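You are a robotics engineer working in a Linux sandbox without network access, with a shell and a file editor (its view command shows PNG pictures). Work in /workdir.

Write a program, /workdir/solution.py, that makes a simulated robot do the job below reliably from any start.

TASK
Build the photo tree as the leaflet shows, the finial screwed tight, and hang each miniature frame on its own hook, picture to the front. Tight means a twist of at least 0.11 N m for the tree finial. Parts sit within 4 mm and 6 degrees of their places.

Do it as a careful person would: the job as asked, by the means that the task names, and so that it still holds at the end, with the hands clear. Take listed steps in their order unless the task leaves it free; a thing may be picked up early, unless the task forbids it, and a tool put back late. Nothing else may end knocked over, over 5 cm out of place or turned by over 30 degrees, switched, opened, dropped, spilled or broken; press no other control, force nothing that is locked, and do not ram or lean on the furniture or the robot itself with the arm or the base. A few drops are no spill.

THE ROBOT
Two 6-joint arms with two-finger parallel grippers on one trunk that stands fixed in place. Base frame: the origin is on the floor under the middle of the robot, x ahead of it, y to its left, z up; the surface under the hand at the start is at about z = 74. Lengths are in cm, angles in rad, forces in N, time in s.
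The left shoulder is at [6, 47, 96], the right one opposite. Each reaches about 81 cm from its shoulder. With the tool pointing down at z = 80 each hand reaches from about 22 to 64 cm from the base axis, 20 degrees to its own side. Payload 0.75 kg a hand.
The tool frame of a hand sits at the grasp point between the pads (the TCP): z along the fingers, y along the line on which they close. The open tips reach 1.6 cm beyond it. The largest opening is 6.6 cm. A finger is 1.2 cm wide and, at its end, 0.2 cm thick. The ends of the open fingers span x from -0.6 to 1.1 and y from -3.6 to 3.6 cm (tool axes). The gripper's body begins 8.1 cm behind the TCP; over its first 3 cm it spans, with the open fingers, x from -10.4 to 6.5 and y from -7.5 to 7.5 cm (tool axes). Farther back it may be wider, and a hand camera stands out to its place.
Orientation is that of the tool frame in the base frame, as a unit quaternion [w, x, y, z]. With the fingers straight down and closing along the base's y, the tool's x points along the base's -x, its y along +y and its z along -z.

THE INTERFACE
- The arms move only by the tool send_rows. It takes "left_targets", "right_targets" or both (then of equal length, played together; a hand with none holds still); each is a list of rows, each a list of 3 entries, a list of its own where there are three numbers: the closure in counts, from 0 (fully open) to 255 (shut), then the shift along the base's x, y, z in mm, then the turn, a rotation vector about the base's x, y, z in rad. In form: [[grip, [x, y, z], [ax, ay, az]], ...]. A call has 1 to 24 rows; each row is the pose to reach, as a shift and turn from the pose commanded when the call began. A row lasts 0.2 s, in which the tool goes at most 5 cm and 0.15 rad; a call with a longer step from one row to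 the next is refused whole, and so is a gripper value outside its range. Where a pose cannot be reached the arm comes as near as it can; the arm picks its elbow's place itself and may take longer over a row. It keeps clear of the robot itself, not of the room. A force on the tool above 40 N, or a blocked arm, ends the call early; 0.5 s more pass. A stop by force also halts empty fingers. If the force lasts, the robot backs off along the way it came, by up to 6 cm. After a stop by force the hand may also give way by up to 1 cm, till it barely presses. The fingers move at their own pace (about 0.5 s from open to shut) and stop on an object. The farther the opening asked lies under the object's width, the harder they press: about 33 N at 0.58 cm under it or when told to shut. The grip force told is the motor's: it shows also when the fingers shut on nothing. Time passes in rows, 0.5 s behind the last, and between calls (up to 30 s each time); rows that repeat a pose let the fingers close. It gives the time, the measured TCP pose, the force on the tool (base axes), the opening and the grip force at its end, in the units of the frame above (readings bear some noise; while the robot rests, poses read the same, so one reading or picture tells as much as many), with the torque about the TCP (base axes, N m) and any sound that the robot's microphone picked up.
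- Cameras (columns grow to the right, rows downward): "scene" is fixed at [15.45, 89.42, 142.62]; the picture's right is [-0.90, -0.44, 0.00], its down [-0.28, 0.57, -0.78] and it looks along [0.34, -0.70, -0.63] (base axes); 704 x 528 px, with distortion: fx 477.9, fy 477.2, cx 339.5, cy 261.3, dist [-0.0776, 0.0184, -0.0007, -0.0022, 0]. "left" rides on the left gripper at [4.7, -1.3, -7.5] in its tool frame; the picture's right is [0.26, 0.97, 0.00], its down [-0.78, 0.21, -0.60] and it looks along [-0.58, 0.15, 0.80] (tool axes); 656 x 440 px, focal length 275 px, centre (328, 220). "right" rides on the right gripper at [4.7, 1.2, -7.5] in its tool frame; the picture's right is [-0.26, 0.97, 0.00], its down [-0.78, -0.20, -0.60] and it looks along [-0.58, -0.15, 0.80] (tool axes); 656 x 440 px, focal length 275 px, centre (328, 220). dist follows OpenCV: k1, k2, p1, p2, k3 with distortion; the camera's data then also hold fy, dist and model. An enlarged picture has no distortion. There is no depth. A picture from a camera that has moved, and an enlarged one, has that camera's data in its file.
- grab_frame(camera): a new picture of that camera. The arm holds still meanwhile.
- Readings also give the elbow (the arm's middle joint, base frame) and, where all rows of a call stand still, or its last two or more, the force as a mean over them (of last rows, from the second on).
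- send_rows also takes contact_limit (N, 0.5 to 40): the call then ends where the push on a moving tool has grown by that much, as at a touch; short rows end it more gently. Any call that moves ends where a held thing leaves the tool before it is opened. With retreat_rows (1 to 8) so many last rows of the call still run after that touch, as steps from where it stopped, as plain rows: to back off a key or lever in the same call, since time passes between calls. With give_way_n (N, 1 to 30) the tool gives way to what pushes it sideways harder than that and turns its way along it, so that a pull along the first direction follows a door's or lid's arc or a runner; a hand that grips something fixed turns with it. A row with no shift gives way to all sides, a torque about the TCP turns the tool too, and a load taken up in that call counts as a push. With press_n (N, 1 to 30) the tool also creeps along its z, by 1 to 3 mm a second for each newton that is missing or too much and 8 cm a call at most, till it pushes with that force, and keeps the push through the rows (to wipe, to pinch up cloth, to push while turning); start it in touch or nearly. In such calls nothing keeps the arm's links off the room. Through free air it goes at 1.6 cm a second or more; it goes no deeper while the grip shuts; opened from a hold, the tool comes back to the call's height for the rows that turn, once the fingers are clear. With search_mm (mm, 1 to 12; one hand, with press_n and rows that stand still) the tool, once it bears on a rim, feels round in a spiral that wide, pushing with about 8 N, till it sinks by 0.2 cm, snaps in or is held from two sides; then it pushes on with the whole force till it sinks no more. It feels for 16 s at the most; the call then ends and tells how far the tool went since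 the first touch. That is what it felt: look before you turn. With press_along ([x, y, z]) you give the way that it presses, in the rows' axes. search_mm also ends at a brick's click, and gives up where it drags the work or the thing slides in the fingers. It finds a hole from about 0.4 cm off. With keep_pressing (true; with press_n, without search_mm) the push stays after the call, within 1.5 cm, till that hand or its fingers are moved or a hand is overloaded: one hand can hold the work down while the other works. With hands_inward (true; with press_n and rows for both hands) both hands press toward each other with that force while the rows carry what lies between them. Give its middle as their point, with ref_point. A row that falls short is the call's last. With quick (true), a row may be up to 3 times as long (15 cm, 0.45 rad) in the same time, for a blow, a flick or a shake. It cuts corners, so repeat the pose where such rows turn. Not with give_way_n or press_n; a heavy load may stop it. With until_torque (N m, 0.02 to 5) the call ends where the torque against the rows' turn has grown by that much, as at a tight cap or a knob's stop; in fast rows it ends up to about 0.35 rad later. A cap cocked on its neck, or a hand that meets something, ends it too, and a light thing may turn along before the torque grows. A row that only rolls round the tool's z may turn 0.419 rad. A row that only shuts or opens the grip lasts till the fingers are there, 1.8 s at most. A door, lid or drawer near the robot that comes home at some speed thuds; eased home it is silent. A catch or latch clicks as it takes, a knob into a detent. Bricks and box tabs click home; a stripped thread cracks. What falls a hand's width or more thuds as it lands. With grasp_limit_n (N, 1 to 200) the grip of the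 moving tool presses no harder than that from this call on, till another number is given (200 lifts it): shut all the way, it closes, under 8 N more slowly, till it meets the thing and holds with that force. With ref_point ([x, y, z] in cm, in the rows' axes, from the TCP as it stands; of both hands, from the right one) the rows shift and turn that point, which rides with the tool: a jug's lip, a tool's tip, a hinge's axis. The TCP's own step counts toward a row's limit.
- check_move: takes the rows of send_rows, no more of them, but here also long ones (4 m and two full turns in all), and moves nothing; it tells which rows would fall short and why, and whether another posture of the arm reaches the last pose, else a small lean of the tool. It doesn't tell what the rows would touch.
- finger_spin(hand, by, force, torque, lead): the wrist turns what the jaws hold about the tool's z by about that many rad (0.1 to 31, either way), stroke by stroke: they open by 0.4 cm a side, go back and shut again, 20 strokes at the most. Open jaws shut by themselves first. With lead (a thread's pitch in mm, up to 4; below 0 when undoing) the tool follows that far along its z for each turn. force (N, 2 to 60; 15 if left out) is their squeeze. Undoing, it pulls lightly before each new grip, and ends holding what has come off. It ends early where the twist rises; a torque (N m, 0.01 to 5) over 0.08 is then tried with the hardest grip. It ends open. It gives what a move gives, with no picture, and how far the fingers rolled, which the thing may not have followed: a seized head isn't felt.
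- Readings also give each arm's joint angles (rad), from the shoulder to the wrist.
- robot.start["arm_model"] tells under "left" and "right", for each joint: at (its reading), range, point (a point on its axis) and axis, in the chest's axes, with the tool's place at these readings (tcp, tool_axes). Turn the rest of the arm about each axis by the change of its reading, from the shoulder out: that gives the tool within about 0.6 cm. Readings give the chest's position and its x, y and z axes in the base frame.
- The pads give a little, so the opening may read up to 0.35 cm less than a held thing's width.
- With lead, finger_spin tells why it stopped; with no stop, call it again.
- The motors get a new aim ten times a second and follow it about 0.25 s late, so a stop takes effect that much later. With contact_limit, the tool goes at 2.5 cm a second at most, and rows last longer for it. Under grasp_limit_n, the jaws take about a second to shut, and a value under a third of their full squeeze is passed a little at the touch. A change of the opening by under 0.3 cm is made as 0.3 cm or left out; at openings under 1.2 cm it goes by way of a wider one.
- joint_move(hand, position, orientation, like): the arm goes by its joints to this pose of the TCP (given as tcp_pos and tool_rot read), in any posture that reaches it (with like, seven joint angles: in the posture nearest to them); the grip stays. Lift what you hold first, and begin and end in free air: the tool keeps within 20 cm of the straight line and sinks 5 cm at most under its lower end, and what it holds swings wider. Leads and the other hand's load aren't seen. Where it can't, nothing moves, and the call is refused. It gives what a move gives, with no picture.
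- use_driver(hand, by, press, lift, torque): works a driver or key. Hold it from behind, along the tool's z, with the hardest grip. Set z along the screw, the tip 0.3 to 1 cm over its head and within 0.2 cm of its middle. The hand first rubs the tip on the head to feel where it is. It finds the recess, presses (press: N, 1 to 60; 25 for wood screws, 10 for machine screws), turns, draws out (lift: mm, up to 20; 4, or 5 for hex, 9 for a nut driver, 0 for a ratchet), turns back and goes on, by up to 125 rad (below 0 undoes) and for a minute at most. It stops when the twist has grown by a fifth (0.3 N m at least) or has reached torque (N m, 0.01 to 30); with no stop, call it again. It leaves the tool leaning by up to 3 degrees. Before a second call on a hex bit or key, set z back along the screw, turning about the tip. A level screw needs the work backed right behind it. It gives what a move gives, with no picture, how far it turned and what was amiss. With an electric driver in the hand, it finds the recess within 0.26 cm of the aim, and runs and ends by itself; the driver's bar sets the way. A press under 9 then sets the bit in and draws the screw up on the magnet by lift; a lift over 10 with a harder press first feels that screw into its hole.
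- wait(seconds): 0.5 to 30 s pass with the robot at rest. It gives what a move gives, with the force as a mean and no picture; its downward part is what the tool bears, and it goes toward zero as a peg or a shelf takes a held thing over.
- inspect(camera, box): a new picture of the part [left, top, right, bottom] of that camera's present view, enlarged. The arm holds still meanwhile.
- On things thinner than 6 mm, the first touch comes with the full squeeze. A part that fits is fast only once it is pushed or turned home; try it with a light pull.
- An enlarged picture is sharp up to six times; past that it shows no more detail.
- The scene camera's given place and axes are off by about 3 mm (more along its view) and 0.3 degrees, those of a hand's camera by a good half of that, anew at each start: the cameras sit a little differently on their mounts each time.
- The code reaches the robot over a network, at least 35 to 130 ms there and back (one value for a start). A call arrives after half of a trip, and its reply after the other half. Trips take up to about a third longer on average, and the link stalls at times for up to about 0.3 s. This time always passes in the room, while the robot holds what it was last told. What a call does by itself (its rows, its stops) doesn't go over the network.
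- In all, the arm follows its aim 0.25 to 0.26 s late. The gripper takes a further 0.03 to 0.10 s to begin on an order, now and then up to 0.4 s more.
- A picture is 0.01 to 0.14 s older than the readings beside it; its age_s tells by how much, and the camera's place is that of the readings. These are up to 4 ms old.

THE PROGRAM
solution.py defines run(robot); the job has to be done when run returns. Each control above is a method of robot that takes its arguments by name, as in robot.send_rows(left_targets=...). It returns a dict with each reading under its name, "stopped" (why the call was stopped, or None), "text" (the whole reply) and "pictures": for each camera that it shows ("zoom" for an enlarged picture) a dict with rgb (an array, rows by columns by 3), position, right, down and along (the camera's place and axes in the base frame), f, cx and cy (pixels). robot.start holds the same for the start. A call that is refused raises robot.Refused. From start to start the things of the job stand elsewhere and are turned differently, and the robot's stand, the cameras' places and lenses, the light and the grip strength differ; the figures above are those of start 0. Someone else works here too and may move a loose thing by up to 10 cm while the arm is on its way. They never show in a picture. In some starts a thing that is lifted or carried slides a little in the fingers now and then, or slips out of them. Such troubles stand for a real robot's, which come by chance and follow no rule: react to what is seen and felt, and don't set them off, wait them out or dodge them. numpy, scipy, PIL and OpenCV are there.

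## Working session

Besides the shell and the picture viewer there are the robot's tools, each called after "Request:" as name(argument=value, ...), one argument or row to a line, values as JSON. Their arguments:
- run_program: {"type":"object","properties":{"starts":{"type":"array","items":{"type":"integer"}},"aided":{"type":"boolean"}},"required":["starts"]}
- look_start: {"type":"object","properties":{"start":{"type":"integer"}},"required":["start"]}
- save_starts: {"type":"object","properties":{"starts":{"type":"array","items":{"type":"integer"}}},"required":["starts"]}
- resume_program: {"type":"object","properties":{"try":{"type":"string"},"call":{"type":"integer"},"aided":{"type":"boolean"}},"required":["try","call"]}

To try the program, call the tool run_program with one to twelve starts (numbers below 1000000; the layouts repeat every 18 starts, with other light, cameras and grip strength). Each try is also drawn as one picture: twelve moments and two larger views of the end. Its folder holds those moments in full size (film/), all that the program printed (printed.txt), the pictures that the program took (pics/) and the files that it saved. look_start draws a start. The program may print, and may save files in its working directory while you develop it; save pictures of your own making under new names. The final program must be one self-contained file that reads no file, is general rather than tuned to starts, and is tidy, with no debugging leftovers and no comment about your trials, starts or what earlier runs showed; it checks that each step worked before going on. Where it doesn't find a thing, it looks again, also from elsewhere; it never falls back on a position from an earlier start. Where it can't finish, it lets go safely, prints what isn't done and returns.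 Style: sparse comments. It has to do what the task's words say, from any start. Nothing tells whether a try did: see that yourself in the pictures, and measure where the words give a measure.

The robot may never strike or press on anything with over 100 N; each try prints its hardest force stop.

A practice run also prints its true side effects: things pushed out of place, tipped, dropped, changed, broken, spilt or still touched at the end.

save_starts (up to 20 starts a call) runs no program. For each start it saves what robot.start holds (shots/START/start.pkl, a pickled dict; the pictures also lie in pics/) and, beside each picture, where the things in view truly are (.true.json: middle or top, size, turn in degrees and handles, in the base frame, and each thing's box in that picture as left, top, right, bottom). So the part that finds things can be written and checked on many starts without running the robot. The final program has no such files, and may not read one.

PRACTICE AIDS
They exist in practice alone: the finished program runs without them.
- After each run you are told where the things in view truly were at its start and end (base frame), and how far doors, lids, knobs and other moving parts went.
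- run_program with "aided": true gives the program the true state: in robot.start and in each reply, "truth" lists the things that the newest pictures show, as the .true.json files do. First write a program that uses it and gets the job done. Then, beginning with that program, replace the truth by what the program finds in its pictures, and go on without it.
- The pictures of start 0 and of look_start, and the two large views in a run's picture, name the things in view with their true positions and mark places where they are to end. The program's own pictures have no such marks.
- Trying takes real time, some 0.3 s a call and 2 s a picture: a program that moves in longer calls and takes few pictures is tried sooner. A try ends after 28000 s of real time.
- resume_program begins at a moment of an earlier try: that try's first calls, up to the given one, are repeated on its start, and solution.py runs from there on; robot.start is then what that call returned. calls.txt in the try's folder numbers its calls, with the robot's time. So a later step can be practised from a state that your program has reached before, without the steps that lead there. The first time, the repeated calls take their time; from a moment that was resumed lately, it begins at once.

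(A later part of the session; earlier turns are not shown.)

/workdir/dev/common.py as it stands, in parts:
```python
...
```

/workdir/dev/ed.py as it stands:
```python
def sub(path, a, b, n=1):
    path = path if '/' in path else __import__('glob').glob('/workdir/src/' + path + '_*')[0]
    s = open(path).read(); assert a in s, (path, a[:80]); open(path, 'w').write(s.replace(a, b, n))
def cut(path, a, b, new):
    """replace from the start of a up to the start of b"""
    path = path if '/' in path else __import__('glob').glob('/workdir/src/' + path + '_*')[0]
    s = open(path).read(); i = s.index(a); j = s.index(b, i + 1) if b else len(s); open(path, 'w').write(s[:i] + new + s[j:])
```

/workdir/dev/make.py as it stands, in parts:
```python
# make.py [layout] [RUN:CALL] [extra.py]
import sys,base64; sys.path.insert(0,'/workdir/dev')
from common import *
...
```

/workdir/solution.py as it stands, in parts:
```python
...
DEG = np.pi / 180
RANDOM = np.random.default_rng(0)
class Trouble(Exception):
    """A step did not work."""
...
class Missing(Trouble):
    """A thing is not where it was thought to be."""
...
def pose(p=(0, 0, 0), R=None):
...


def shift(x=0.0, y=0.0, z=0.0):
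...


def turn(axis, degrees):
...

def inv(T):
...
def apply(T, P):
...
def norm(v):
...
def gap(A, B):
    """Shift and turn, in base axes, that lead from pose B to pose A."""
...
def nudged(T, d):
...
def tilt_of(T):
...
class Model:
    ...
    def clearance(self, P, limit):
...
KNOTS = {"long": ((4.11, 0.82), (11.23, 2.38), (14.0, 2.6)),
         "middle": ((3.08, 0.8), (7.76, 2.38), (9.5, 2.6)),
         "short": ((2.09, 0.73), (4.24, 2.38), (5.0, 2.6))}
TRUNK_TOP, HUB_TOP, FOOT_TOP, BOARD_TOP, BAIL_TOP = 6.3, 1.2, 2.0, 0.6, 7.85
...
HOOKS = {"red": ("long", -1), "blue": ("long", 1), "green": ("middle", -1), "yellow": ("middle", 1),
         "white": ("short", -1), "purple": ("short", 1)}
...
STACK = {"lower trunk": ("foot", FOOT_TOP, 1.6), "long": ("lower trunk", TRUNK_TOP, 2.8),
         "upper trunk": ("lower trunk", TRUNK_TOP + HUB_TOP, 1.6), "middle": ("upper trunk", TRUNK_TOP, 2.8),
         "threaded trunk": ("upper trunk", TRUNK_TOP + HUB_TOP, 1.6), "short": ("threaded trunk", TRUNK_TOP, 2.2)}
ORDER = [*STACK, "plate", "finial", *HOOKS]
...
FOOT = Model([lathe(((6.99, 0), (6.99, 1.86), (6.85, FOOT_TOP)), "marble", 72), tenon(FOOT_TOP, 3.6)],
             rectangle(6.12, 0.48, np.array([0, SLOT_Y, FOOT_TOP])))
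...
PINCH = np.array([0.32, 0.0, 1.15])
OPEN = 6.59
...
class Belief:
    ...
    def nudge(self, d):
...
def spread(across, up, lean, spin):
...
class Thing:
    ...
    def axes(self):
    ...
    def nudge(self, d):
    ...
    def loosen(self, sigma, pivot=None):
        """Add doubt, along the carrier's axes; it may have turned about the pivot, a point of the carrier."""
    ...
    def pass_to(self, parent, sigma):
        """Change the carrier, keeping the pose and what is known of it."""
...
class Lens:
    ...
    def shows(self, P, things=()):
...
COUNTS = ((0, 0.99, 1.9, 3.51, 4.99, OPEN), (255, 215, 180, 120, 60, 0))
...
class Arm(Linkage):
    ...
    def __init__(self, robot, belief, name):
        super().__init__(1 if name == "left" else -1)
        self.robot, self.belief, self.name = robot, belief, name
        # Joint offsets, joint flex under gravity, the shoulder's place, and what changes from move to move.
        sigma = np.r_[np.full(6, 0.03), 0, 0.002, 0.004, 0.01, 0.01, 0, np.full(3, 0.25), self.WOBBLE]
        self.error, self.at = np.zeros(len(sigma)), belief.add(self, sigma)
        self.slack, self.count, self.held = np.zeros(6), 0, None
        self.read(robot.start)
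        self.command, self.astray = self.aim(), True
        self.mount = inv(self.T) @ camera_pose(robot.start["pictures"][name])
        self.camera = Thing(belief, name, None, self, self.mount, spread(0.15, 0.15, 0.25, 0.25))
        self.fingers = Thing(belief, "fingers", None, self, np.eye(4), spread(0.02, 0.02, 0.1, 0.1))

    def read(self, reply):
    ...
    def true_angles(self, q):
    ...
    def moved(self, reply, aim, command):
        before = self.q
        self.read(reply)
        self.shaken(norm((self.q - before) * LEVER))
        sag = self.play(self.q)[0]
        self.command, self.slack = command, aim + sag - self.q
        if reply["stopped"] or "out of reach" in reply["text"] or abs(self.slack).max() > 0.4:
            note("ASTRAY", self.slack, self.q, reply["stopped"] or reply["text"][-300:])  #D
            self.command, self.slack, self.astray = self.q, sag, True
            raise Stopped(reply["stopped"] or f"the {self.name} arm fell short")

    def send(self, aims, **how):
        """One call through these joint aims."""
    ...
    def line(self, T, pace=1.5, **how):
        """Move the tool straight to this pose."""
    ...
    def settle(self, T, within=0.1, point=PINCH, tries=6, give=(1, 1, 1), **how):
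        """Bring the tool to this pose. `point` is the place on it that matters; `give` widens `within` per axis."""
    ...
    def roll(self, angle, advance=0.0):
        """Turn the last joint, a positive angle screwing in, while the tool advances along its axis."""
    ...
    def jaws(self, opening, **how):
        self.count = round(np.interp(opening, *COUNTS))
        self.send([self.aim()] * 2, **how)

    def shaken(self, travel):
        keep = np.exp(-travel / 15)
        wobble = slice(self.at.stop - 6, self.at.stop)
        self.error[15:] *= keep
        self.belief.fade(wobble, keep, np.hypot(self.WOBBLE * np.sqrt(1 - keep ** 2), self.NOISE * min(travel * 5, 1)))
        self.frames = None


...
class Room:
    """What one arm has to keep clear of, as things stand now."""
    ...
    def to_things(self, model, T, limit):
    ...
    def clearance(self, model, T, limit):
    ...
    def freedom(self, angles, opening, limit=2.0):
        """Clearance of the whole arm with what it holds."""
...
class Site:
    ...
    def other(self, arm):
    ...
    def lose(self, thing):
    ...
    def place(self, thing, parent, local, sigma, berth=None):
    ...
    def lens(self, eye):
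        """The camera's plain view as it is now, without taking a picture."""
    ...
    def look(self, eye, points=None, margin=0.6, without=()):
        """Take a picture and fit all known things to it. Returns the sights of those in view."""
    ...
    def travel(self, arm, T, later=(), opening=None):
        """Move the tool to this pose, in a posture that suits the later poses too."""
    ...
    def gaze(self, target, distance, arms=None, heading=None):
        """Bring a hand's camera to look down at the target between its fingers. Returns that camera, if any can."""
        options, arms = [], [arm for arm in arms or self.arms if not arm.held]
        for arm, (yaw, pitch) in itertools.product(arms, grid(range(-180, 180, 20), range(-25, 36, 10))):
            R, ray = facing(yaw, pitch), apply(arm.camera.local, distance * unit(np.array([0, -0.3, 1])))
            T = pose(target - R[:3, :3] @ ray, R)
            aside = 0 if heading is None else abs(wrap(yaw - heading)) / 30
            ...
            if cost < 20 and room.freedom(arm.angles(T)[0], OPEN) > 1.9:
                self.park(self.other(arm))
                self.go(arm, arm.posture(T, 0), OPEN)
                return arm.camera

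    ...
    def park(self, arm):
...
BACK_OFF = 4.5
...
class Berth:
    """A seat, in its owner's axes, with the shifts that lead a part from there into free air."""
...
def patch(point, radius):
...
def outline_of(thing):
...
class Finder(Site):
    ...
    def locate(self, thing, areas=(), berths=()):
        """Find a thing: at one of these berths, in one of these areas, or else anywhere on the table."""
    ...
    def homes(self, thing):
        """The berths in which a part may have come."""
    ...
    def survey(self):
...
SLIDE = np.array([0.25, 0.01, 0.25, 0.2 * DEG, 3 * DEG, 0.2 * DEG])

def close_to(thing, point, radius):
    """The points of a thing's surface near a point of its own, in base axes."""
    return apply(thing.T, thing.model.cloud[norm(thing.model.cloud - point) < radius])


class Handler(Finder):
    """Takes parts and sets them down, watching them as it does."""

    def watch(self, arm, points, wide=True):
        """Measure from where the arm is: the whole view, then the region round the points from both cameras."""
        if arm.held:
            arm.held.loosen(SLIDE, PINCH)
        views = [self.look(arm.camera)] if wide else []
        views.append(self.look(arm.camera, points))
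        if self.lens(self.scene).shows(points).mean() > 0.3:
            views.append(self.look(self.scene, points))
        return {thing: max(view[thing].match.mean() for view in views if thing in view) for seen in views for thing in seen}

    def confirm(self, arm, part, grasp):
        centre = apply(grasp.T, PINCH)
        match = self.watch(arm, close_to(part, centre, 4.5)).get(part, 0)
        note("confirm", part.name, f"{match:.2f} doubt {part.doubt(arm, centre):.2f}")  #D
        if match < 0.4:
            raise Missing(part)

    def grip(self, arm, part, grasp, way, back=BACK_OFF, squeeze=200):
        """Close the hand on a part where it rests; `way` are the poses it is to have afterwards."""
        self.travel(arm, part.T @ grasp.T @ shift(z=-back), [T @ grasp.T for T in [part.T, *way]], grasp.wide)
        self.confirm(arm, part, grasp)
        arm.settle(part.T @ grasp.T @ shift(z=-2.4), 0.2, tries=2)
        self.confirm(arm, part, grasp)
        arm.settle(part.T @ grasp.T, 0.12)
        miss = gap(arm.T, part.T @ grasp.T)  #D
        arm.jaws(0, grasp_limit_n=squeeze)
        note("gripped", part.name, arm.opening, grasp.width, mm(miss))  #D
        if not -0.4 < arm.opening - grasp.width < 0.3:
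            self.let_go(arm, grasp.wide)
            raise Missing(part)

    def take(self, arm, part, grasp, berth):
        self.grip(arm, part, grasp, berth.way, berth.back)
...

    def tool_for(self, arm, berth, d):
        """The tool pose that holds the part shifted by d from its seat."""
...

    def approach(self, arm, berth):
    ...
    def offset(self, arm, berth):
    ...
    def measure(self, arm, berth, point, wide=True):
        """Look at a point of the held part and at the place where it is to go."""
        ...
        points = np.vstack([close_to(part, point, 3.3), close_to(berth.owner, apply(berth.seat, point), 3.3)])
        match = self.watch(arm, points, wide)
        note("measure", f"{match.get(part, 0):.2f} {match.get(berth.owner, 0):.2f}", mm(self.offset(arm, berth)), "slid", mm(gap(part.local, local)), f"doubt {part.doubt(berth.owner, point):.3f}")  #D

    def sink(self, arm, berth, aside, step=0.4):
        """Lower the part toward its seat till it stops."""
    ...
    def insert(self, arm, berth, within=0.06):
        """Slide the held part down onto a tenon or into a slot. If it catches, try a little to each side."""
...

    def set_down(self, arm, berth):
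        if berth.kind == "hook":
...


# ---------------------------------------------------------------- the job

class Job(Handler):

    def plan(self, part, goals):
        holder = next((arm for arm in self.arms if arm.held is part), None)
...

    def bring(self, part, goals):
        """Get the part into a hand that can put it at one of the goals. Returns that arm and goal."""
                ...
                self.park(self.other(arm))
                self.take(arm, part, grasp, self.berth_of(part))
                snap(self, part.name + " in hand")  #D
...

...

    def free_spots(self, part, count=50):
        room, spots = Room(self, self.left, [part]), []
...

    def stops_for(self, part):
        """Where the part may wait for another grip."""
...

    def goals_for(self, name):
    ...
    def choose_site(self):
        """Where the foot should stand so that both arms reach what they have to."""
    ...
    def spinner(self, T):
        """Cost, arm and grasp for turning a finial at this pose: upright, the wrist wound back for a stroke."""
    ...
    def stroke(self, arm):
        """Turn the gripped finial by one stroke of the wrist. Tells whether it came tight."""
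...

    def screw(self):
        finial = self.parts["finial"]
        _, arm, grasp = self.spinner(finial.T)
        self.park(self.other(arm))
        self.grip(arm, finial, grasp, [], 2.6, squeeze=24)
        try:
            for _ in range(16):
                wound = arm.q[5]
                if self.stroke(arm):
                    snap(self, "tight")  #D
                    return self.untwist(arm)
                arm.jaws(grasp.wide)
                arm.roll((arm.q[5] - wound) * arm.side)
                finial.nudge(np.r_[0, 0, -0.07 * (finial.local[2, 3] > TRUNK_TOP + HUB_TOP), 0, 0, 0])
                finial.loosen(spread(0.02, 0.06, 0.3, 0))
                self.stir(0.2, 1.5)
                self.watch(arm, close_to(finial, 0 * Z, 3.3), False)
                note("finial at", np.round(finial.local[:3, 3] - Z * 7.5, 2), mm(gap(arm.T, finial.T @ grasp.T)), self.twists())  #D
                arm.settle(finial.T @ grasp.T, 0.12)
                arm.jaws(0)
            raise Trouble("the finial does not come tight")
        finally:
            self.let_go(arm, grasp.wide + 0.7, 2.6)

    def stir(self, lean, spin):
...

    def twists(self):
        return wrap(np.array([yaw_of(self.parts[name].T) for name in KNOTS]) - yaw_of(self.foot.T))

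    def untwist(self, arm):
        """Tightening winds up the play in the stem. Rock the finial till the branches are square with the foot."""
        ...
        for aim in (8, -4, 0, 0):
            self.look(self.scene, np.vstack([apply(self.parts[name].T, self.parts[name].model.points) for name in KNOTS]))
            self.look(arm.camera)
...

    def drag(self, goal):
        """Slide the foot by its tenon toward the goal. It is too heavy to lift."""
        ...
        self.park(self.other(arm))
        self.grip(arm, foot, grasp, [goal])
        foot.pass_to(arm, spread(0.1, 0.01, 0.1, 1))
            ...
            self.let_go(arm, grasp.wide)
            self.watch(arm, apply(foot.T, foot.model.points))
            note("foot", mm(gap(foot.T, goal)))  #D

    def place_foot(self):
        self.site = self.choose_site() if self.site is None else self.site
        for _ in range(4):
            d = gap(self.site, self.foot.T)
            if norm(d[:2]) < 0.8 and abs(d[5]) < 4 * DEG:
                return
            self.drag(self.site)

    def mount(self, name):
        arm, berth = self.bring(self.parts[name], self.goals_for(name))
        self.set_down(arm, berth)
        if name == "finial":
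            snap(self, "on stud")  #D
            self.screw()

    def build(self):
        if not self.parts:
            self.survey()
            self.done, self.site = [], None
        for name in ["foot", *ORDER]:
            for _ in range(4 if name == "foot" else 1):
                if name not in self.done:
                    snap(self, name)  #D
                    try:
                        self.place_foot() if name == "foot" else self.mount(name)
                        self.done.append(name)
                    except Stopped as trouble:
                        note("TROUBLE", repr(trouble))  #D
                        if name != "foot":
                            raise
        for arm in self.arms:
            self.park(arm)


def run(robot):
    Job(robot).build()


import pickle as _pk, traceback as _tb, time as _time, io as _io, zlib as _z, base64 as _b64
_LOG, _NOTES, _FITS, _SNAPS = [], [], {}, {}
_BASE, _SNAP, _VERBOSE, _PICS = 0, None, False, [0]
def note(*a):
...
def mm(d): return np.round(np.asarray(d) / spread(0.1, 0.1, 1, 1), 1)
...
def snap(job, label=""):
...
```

```bash
cd /workdir; grep -hE "measure|left|in hand|confirm" runs/025_start4/notes.txt runs/026_start4/notes.txt | grep -v SNAP | cut -c1-150 | head -70; grep -hE "measure|left|in hand|confirm" runs/019_start4/notes.txt | grep -v SNAP | cut -c1-150 | tail -32
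```

```text
[30] confirm foot 0.81 doubt 0.06
[34] confirm foot 0.79 doubt 0.05
[48] plan lower trunk left goal [ 0.    1.    0.    0.42 -0.   -0.91] 0.3
[55] confirm lower trunk 0.74 doubt 0.05
[58] confirm lower trunk 0.72 doubt 0.04
[64] in hand lower trunk 0.84 [-0.5  0.1 -0.3  0.4 -0.2 -0.7]
[64] plan lower trunk left goal [ 0.    1.    0.01  0.42  0.01 -0.91] 0.1
[68] measure 0.83 0.75 [ 1.6 -1.9 36.4 -0.4  0.2 -0.7] slid [-0.1  0.  -0.1  0.  -0.1  0.1] doubt 0.053
[73] measure 0.84 0.83 [-1.2  0.6 19.3  0.3  0.3 -0.2] slid [ 0.   0.  -0.3 -0.   0.   0. ] doubt 0.056
[89] measure 0.80 0.86 [-0.1  0.   0.5  0.   1.  -0.3] slid [ 2.  -0.2 -1.1  0.1  1.7 -0.1] doubt 0.054
[94] left lower trunk 0.82 [-0.1  0.2  0.  -0.1  0.2  0.1]
[94] plan long left goal [ 0.  1.  0.  0.  0. -1.] 0.3
[98] confirm long 0.80 doubt 0.05
[102] confirm long 0.82 doubt 0.05
[108] in hand long 0.85 [-0.5  0.3  1.3  0.1 -0.4  0.1]
[108] plan long left goal [-0.    1.    0.   -0.01  0.   -1.  ] 0.2
[111] measure 0.83 0.78 [ 1.4 -0.3 52.4  0.2 -0.6  0.2] slid [ 0.1 -0.  -0.1 -0.1 -0.2  0.1] doubt 0.062
[115] measure 0.81 0.76 [ 0.8  0.1 32.1  0.2 -0.4 -0.2] slid [ 0.  -0.  -0.2 -0.1 -0.3  0. ] doubt 0.081
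[127] measure 0.79 0.78 [ 1.2  0.1 -1.7  0.3 -0.8 -0. ] slid [ 0.  -0.  -0.1 -0.1 -0.2 -0. ] doubt 0.064
[131] left long 0.90 [ 0.3  0.  -0.8  0.4 -0.7  0.1]
[131] plan upper trunk left goal [ 0.    1.    0.    0.42 -0.   -0.91] 0.3
[134] confirm upper trunk 0.77 doubt 0.05
[137] confirm upper trunk 0.76 doubt 0.04
[144] in hand upper trunk 0.83 [-0.3  0.4  0.4 -0.3 -0.1 -0.6]
[144] plan upper trunk left goal [ 0.02  1.   -0.    0.42 -0.01 -0.91] 0.1
[148] measure 0.78 0.78 [-1.4 -1.5 35.1 -0.3  0.1 -0.4] slid [-0.1 -0.2 -0.   0.2 -0.1  0.1] doubt 0.051
[151] measure 0.81 0.79 [ 0.1  0.6 21.6 -0.  -0.1  0.1] slid [ 0.1 -0.1 -0.3  0.1  0.1 -0. ] doubt 0.052
[163] measure 0.78 0.90 [ 0.4 -0.3 -0.3  0.   0.1 -0.1] slid [ 0.2 -0.1  0.1  0.1  0.3  0.1] doubt 0.053
[168] left upper trunk 0.79 [ 0.3 -0.1 -0.3 -0.1  0.1  0. ]
[168] plan middle left goal [ 0.  1.  0.  0.  0. -1.] 0.3
[171] confirm middle 0.85 doubt 0.05
[174] confirm middle 0.85 doubt 0.04
[183] in hand middle 0.88 [-0.2 -0.3  1.2  0.5 -0.5 -0. ]
[183] plan middle left goal [-0.    1.    0.   -0.01  0.   -1.  ] 0.1
[186] measure 0.82 0.75 [-1.1 -1.3 49.5 -0.3 -0.1 -0.1] slid [ 0.1 -0.  -0.1  0.1 -0.2  0.1] doubt 0.061
[188] measure 0.81 0.76 [-0.3  0.7 32.4  0.2 -0.1 -0.4] slid [ 0.  -0.  -0.2 -0.1 -0.1  0. ] doubt 0.079
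[205] measure 0.79 0.71 [ 0.5  0.4 -1.5 -0.3 -0.7 -0.1] slid [ 0.  -0.  -0.1  0.  -0.2 -0. ] doubt 0.066
[209] left middle 0.85 [-0.2  0.3 -0.9  0.4 -1.5 -0.2]
[209] plan threaded trunk left goal [ 0.    1.    0.    0.42 -0.   -0.91] 0.5
[213] confirm threaded trunk 0.64 doubt 0.04
[217] confirm threaded trunk 0.66 doubt 0.04
[227] in hand threaded trunk 0.80 [-0.6 -0.2  0.6  0.2 -0.2 -0. ]
[227] plan threaded trunk left goal [ 0.    1.   -0.    0.42 -0.   -0.91] 0.1
[231] measure 0.82 0.73 [-1.7 -0.9 36.7 -0.3 -0.3 -0.7] slid [-0.1 -0.1 -0.4  0.1 -0.3  0.3] doubt 0.046
[236] measure 0.84 0.69 [-1.   1.2 19.  -0.   0.3  0.2] slid [ 0.1 -0.1 -0.4  0.   0.  -0. ] doubt 0.047
[244] measure 0.81 0.78 [ 1.3  1.  16.   0.2 -0.4  0.3] slid [ 0.1 -0.1 -0.2 -0.   0.  -0.1] doubt 0.046
[248] measure 0.87 0.86 [ 0.   0.5 21.3  0.  -0.  -0.1] slid [ 0.  -0.  -0.1  0.   0.1  0. ] doubt 0.046
[257] measure 0.76 0.80 [ 0.5  0.2  0.3  0.   0.1 -0.3] slid [ 0.6 -0.3 -0.2  0.2  0.6 -0.1] doubt 0.048
[262] left threaded trunk 0.74 [ 0.   0.1 -0.4 -0.  -0.1 -0.1]
[262] plan short left goal [ 0.    1.    0.    0.17  0.   -0.98] 0.3
[265] confirm short 0.80 doubt 0.05
[268] confirm short 0.78 doubt 0.05
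[277] in hand short 0.82 [-0.7 -0.5  1.2  0.2 -0.8  0.2]
[277] plan short left goal [-0.    1.    0.01  0.15  0.01 -0.99] 0.1
[280] measure 0.70 0.68 [ 1.1  0.2 42.  -0.3  0.1  0.2] slid [-0.  -0.1  0.1  0.2 -0.  -0. ] doubt 0.062
[283] measure 0.70 0.67 [-0.9 -0.4 26.4  0.3  0.1 -0.1] slid [ 0.  -0.   0.1  0.   0.1 -0. ] doubt 0.072
[298] measure 0.70 0.54 [ 1.   0.3 -0.   0.1 -0.7  0.1] slid [ 0.1 -0.  -0.2 -0.1 -0.1 -0. ] doubt 0.067
[302] left short 0.80 [-0.3  0.1  0.2 -0.2 -0.7  0.3]
[309] confirm plate 0.51 doubt 0.05
[312] confirm plate 0.38 doubt 0.05
    self.confirm(arm, part, grasp)
  File "solution.py", line 1303, in confirm
[309] confirm plate 0.90 doubt 0.05
[313] confirm plate 0.85 doubt 0.04
[318] in hand plate 0.80 [-0.5  0.7  0.1 -0.  -2.1  0.1]
[323] measure 0.81 0.70 [-1.9  0.9 24.8  1.6  0.6  0.5] slid [ 1.1  0.1  3.8 -0.2 -1.5 -0. ] doubt 0.046
[325] measure 0.78 0.60 [-0.2 -0.6 12.3 -0.  -0.   0.1] slid [-0.1  0.  -0.2 -0.2 -0.1 -0.1] doubt 0.062
[331] measure 0.85 0.43 [-0.1  1.5  0.5  3.2  0.1 -0.2] slid [-0.8 -0.   0.3 -0.  -2.8  0.1] doubt 0.066
[336] left plate 0.81 [-0.4  0.7  0.   1.5  0.   0.1]
[336] plan finial left goal [ 0.    1.    0.    0.31 -0.   -0.95] 1.6
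left_ft_torque: [0.15, 0.19, 0.0]
left_grip_width: 2.44
left_grip_force: 17.5
left_joint angles: [0.922, 0.695, 0.0, 0.634, 0.045, 1.861, -3.049]
left_elbow: [20.41, 28.1, 115.2]
[373] left finial 0.13 [-0.2  0.3  0.4 -0.3 -0.2  0. ]
[379] confirm red 0.59 doubt 0.04
[384] confirm red 0.66 doubt 0.04
[389] in hand red 0.71 [-0.3 -0.6  0.3  0.3  0.  -0.1]
[395] measure 0.66 0.13 [  2.1 -34.   11.4  -0.1  -0.1   0.1] slid [ 0.5  0.1 -0.6 -0.1  0.  -0.2] doubt 0.028
[398] measure 0.67 0.39 [  0.  -22.9  11.6   0.3  -0.2   0. ] slid [-0.4 -0.   0.5 -0.  -0.2 -0. ] doubt 0.064
[400] measure 0.67 0.58 [ 0.6  1.5 11.1  0.1  0.2 -0.3] slid [ 0.  -0.   0.   0.   0.1  0. ] doubt 0.071
[405] measure 0.67 0.70 [ 0.4  0.8  0.8 -0.1 -0.2  0.3] slid [ 0.  -0.  -0.  -0.   0.  -0.1] doubt 0.073
[410] left red 0.72 [-0.8  0.2 -1.8 -0.8  0.8 -0.9]
[410] plan red left goal [-1.    0.    0.    0.    0.67 -0.74] 1.1
[416] confirm red 0.67 doubt 0.04
[420] confirm red 0.46 doubt 0.04
[430] in hand red 0.75 [ 0.1 -1.7 -1.7  0.7  0.2 -0.5]
[430] plan red left goal [-1.   -0.    0.01 -0.01  0.67 -0.74] 0.3
[433] measure 0.77 0.43 [ -3.8 -32.8  10.3   0.8   0.3  -0. ] slid [-0.1  0.  -0.   0.  -0.5  0. ] doubt 0.042
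[435] measure 0.76 0.42 [  0.3 -25.9   9.4  -0.2   0.1   0. ] slid [-0.1 -0.   0.  -0.   0.1 -0. ] doubt 0.057
[437] measure 0.77 0.37 [-0.9  0.3 10.8 -0.1  0.2  0. ] slid [ 0.  -0.  -0.1  0.   0.  -0. ] doubt 0.062
[440] measure 0.78 0.55 [ 1.5 -0.7  2.2  0.1 -0.1 -0.4] slid [-0.   0.   0.  -0.  -0.1  0. ] doubt 0.060
[444] left red 0.80 [-0.5 -0.5 -0.6 -0.3 -0.9 -0.6]
[450] confirm blue 0.52 doubt 0.04
[454] confirm blue 0.56 doubt 0.04
[463] in hand blue 0.52 [ 0.2  1.   0.1 -0.  -0.   0. ]
[468] measure 0.64 0.12 [  2.  -34.   10.1   0.1   0.   -0.1] slid [ 0.1  0.1 -0.1 -0.  -0.  -0.1] doubt 0.036
[472] measure 0.62 0.11 [ -0.5 -25.5   9.9  -0.   -0.1   0.2] slid [-0.2  0.1  0.1 -0.1 -0.1 -0. ] doubt 0.038
[475] measure 0.52 0.00 [-0.4 -0.3  9.6 -0.2 -0.4 -0.1] slid [-0.3  0.2  0.7 -0.2 -0.1 -0.1] doubt 0.092
[479] measure 0.54 0.07 [ 0.  -0.5  2.   0.   0.  -0.1] slid [ 0.   0.   0.  -0.1  0.1 -0. ] doubt 0.100
[484] left blue 0.71 [-1.1 -1.3 -0.6 -0.   0.6 -0.2]
```

```bash
cd /workdir; cat > /tmp/e.py <<'E'
import sys; sys.path.insert(0,'/workdir/dev')
from ed import *
cut('j','def close_to','    def tool_for','''def close_to(thing, point, radius):
    """The points of a thing's surface near a point of its own, in base axes."""
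    cloud = thing.model.cloud if thing.model else point[None]
    return apply(thing.T, cloud[norm(cloud - point) < radius])


class Handler(Finder):
    """Takes parts and sets them down, watching them as it does."""

    def watch(self, arm, points, needed, wide=True):
        """Measure from where the arm is: the whole view, then the region round the points from both cameras."""
        if arm.held:
            arm.held.loosen(SLIDE, PINCH)
        for doubt in (1, 2.5, 0):
            views = [self.look(arm.camera)] if wide else []
            views.append(self.look(arm.camera, points))
            if self.lens(self.scene).shows(points).mean() > 0.3:
                views.append(self.look(self.scene, points))
            match = {thing: max(view[thing].match.mean() for view in views if thing in view) for seen in views for thing in seen}
            weak, wide = [thing for thing in needed if match.get(thing, 1) < 0.45], True
            if not weak:
                return match
            note("WEAK", [(t.name, round(match[t], 2)) for t in weak])  #D
            for thing in weak:
                if thing is arm.held:
                    thing.loosen(3 * doubt * SLIDE, PINCH)
                else:
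                    self.unsettle(thing, doubt)
        raise Missing(weak[0])

    def unsettle(self, thing, amount):
        """Allow that a thing has moved: within its play if it is in the tree, else with what it stands on."""
        if thing in self.tree():
            self.stir(0.5 * amount, 3 * amount)
            thing.loosen(amount * spread(0.1, 0.15, 2, 4))
        elif thing.kind in ("board", "foot"):
            thing.loosen(amount * spread(0.5, 0, 0, 3))
        else:
            thing.loosen(amount * spread(0.6, 0.15, 2, 6))

    def tree(self):
        """The parts that the foot carries."""
        things = [self.foot]
        for thing in things:
            things += [t for t in self.things if t.parent is thing]
        return things[1:]

    def stir(self, lean, spin):
        """The pieces of the stem have play, and may have moved within it."""
        for thing in self.tree():
            if thing.name in STACK:
                thing.loosen(spread(0.005, 0, lean, spin))

    def grip(self, arm, part, grasp, way, back=BACK_OFF, squeeze=200):
        """Close the hand on a part where it rests; `way` are the poses it is to have afterwards."""
        self.park(self.other(arm))
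        self.travel(arm, part.T @ grasp.T @ shift(z=-back), [T @ grasp.T for T in [part.T, *way]], grasp.wide)
        self.unsettle(part, 0.4)
        for ahead, within, tries in ((2.4, 0.2, 2), (0, 0.12, 6)):
            before = apply(part.T @ grasp.T, PINCH)
            match = self.watch(arm, close_to(part, apply(grasp.T, PINCH), 4.5), [part])
            note("confirm", part.name, f"{match.get(part, 0):.2f}", np.round(10 * (apply(part.T @ grasp.T, PINCH) - before), 1))  #D
            if norm(apply(part.T @ grasp.T, PINCH) - before) > 0.8:
                raise Trouble(f"the {part.name} has moved")
            arm.settle(part.T @ grasp.T @ shift(z=-ahead), within, tries=tries)
        miss = gap(arm.T, part.T @ grasp.T)  #D
        arm.jaws(0, grasp_limit_n=squeeze)
        note("gripped", part.name, arm.opening, grasp.width, mm(miss))  #D
        if not -0.4 < arm.opening - grasp.width < 0.3:
            self.let_go(arm, grasp.wide, back)
            raise Missing(part)

    def take(self, arm, part, grasp, berth):
        self.grip(arm, part, grasp, berth.way, berth.back)
        part.pass_to(arm, spread(0.1, 0.1, 1.5, 1.5))
        arm.held, arm.grasp, tool = part, grasp, arm.T
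        for d in berth.shifts:
            arm.line(pose(berth.owner.T[:3, :3] @ d) @ tool, 0.8)
        local = part.local  #D
        match = self.watch(arm, outline_of(part), [part]).get(part, 0)
        note("in hand", part.name, f"{match:.2f}", mm(gap(part.local, local)))  #D

    def let_go(self, arm, opening, back=BACK_OFF):
        arm.jaws(opening)
        arm.held = None
        arm.line(arm.T @ shift(z=-back))

    def leave(self, arm, berth, sigma):
        part = arm.held
        self.place(part, berth.owner, berth.seat, sigma, berth)
        self.let_go(arm, arm.grasp.wide, berth.back)
        match = self.watch(arm, outline_of(part), [part]).get(part, 0)
        note("left", part.name, f"{match:.2f}", mm(gap(part.local, berth.seat)))  #D

''')
sub('j','''        match = self.watch(arm, points, wide)
''','''        match = self.watch(arm, points, [part, berth.owner], wide)
''')
cut('j','    def set_down','# ---------------------------------------------------------------- the job','''    def lay(self, arm, berth):
        self.approach(arm, berth)
        self.measure(arm, berth, 0 * Z)
        arm.settle(self.tool_for(arm, berth, Z * 0.5), 0.2, arm.held.local[:3, 3], 3)
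        self.sink(arm, berth, 0 * Z)

    def set_down(self, arm, berth):
        how, doubt = {"hook": (self.hang, spread(0.2, 0.1, 2, 5)),
                      "table": (self.lay, spread(0.3, 0.1, 2, 4))}.get(berth.kind, (self.insert, spread(0.05, 0.15, 1.5, 3)))
        try:
            how(arm, berth)
        except Trouble:
            if arm.holds() and norm(self.offset(arm, berth)[:3]) < norm(berth.shifts[-1]) - 0.5:
                start = self.offset(arm, berth)[:3] * (1, 1, 0)
                for d in berth.shifts:
                    arm.line(self.tool_for(arm, berth, start + d), 0.8)
            raise
        self.leave(arm, berth, doubt)


''')
sub('j','''                self.park(self.other(arm))
                self.take(''','''                self.take(''')
cut('j','    def free_spots','    def stops_for','''    def free_spots(self, part, avoid=(), count=50):
        """Places on the table for the part, clear of other things and of the foot at the poses to avoid."""
        room, spots = Room(self, self.left, [part]), []
        lying = pose(-Z * (part.model.points @ part.T[2, :3]).min(), part.T)
        rests = [np.eye(4)] + [lying] * (part.kind == "branch" and part.parent in (None, self.table) and tilt_of(part.T) > 40)
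        for i in range(1500):
            seat = shift(*RANDOM.uniform((-50, 5), (50, 36))) @ turn(Z, RANDOM.uniform(0, 360)) @ rests[i % len(rests)]
            T = self.table.T @ seat
            if (len(spots) < count and apply(seat, part.model.points)[:, 1].min() > 1 and room.to_things(part.model, T, 2.5) >= 2.5
                    and room.slabs[1][0].clearance(apply(seat, part.model.points), 2) >= 2 and not in_way(part.model, T, avoid, 4)):
                spots.append(Berth("table", self.table, seat, [Z * 3.0], 0.5))
        return spots

''')
sub('j','''class Job(Handler):

''','''def in_way(model, T, sweep, margin):
    return any(FOOT.clearance(apply(inv(at) @ T, model.cloud), margin) < margin for at in sweep)


class Job(Handler):
    def __init__(self, robot):
        super().__init__(robot)
        self.site, self.done = None, []

''')
cut('j','    def screw','    def twists','''    def screw(self):
        finial = self.parts["finial"]
        _, arm, grasp = self.spinner(finial.T)
        self.grip(arm, finial, grasp, [], 2.6, squeeze=24)
        try:
            for _ in range(16):
                wound = arm.q[5]
                if self.stroke(arm):
                    snap(self, "tight")  #D
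                    return self.untwist(arm)
                arm.jaws(grasp.wide)
                arm.roll((arm.q[5] - wound) * arm.side)
                finial.nudge(np.r_[0, 0, -0.07 * (finial.local[2, 3] > TRUNK_TOP + HUB_TOP), 0, 0, 0])
                finial.loosen(spread(0.02, 0.06, 0.3, 0))
                self.stir(0.2, 1.5)
                self.watch(arm, close_to(finial, 0 * Z, 3.3), [finial], False)
                note("finial at", np.round(finial.local[:3, 3] - Z * 7.5, 2), mm(gap(arm.T, finial.T @ grasp.T)), self.twists())  #D
                arm.settle(finial.T @ grasp.T, 0.12)
                arm.jaws(0)
            raise Trouble("the finial does not come tight")
        finally:
            self.let_go(arm, grasp.wide + 0.7, 2.6)

''')
sub('j','''        self.park(self.other(arm))
        self.grip(arm, foot''','''        self.grip(arm, foot''')
sub('j','''self.watch(arm, apply(foot.T, foot.model.points))''','''self.watch(arm, outline_of(foot), [foot])''')
sub('j','''np.vstack([apply(self.parts[name].T, self.parts[name].model.points) for name in KNOTS])''','''np.vstack([outline_of(self.parts[name]) for name in KNOTS])''')
cut('j','    def place_foot',None,'''    def place_foot(self):
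        self.site = self.choose_site() if self.site is None else self.site
        for _ in range(4):
            d = gap(self.site, self.foot.T)
            if norm(d[:2]) < 0.8 and abs(d[5]) < 4 * DEG:
                return
            sweep = [nudged(self.foot.T, d * share) for share in np.linspace(0.1, 1, 10)]
            for part in [t for t in self.things if t.parent is None and t.kind not in ("board", "foot")]:
                if in_way(part.model, part.T, sweep, 0.8):
                    self.set_down(*self.bring(part, self.free_spots(part, sweep)))
            self.drag(self.site)

    def seated(self, name):
        part = self.parts[name]
        room = (0.8, 0.8, 0.5, 15 * DEG, 15 * DEG, 30 * DEG) if name in HOOKS else (0.3, 0.3, 0.3, 6 * DEG, 6 * DEG, 10 * DEG)
        room = (0.4, 0.4, 0.8, 12 * DEG, 12 * DEG, 7) if name == "finial" else room
        return part in self.things and any(part.parent is goal.owner and (abs(gap(part.local, goal.seat)) < room).all()
                                           for goal in self.goals_for(name))

    def mount(self, name):
        if not self.seated(name):
            self.set_down(*self.bring(self.parts[name], self.goals_for(name)))
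        if not self.seated(name):
            raise Trouble(f"the {name} does not sit right")
        if name == "finial":
            snap(self, "on stud")  #D
            self.screw()

    def relocate(self, thing):
        """Find a thing again, first near its last place."""
        note("RELOCATE", thing.name)  #D
        centre = apply(thing.T, thing.model.centre)
        berths = self.homes(thing) + [thing.berth] * bool(thing.berth)
        if thing.name in ORDER and all(name in self.done for name in ORDER[:min(ORDER.index(thing.name), len(STACK))]):
            berths += self.goals_for(thing.name) + (self.stops_for(thing) if thing.kind in ("frame", "plate") else [])
        near = [apply(berth.T, thing.model.centre) for berth in berths]
        self.locate(thing, [np.vstack([patch(centre, 13)] + [p for p in near if norm((p - centre)[:2]) < 13])], berths)
        if thing.name in self.done and (thing is self.foot and not self.tree() or thing is not self.foot and not self.seated(thing.name)):
            self.done.remove(thing.name)

    def review(self):
        """Look over the whole workplace and find what is no longer where it was."""
        for thing in self.things:
            if thing.parent not in self.arms:
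                self.unsettle(thing, 0.15)
        amiss = []
        for group in ([t for t in self.things if t.T[1, 3] * side > -8] for side in (1, -1)):
            seen = self.look(self.scene, np.vstack([outline_of(t) for t in group]), 2)
            amiss += [t for t in group if t in seen and len(seen[t].P) > 12 and seen[t].match.mean() < 0.3 and t.parent not in self.arms]
            note("review", {t.name[:5]: f"{s.match.mean():.2f}" for t, s in seen.items() if s.match.mean() < 0.5})  #D
        for thing in sorted(set(amiss), key=lambda t: -t.model.radius * (1 + (t.kind in ("board", "foot")))):
            seen = self.look(self.scene, outline_of(thing), 2)
            if thing in seen and seen[thing].match.mean() < 0.35:
                self.relocate(thing)

    def recover(self, trouble):
        """Get the hands free and learn how things stand."""
        for arm in self.arms:
            if arm.held and not arm.holds():
                part, arm.held = arm.held, None
                self.place(part, None, part.T, np.zeros(6))
                self.lose(part)
            if not arm.held and Room(self, arm).freedom(arm.true_angles(arm.q), arm.opening) < 1:
                self.let_go(arm, min(arm.opening + 0.6, OPEN), 3)
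        if isinstance(trouble, Missing) and trouble.args[0].parent not in self.arms:
            self.lose(trouble.args[0])
        for arm in self.arms:
            self.park(arm)
        self.review()
        for thing in list(self.lost):
            self.relocate(thing)

    def work(self):
        """Go through the steps that are still to do."""
        if self.site is None:
            self.survey()
        for name in ["foot", *ORDER]:
            if name not in self.done:
                snap(self, name)  #D
                self.place_foot() if name == "foot" else self.mount(name)
                self.done.append(name)
        for arm in self.arms:
            self.park(arm)

    def build(self):
        trouble, setbacks = None, []
        while setbacks.count(len(self.done)) < 6:
            try:
                if trouble and self.site is not None:
                    self.recover(trouble)
                return self.work()
            except (Trouble, self.robot.Refused) as error:
                trouble = error
                setbacks.append(len(self.done))
                note("TROUBLE", repr(error)[:200], getattr(error.args[0], "name", ""))  #D
                print("TROUBLE", len(_LOG), self.done[-1:], repr(error)[:100], getattr(error.args[0], "name", ""))  #D
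                snap(self, "trouble")  #D
        print("Not done:", ", ".join(name for name in ORDER if name not in self.done))


def run(robot):
    Job(robot).build()
''')
sub('f','''    def shaken(self''','''    def holds(self):
        return bool(self.held) and self.opening > self.grasp.width - 0.45 - 0.2 * self.grasp.width and not self.dropped

    def shaken(self''')
sub('f','''        self.count = round(np.interp(opening, *COUNTS))
        self.send(''','''        self.count, self.dropped = round(np.interp(opening, *COUNTS)), False
        self.send(''')
sub('f','''        self.command, self.slack = command, aim + sag - self.q
''','''        self.command, self.slack = command, aim + sag - self.q
        self.dropped |= "left the tool" in (reply["stopped"] or "")
''')
sub('f','''self.slack, self.count, self.held = np.zeros(6), 0, None''','''self.slack, self.count, self.held, self.dropped = np.zeros(6), 0, None, False''')
E
python3 /tmp/e.py; python3 dev/make.py; python3 -c "
import ast;ast.parse(open('/workdir/solution.py').read())"
```

```text
(no output)
```

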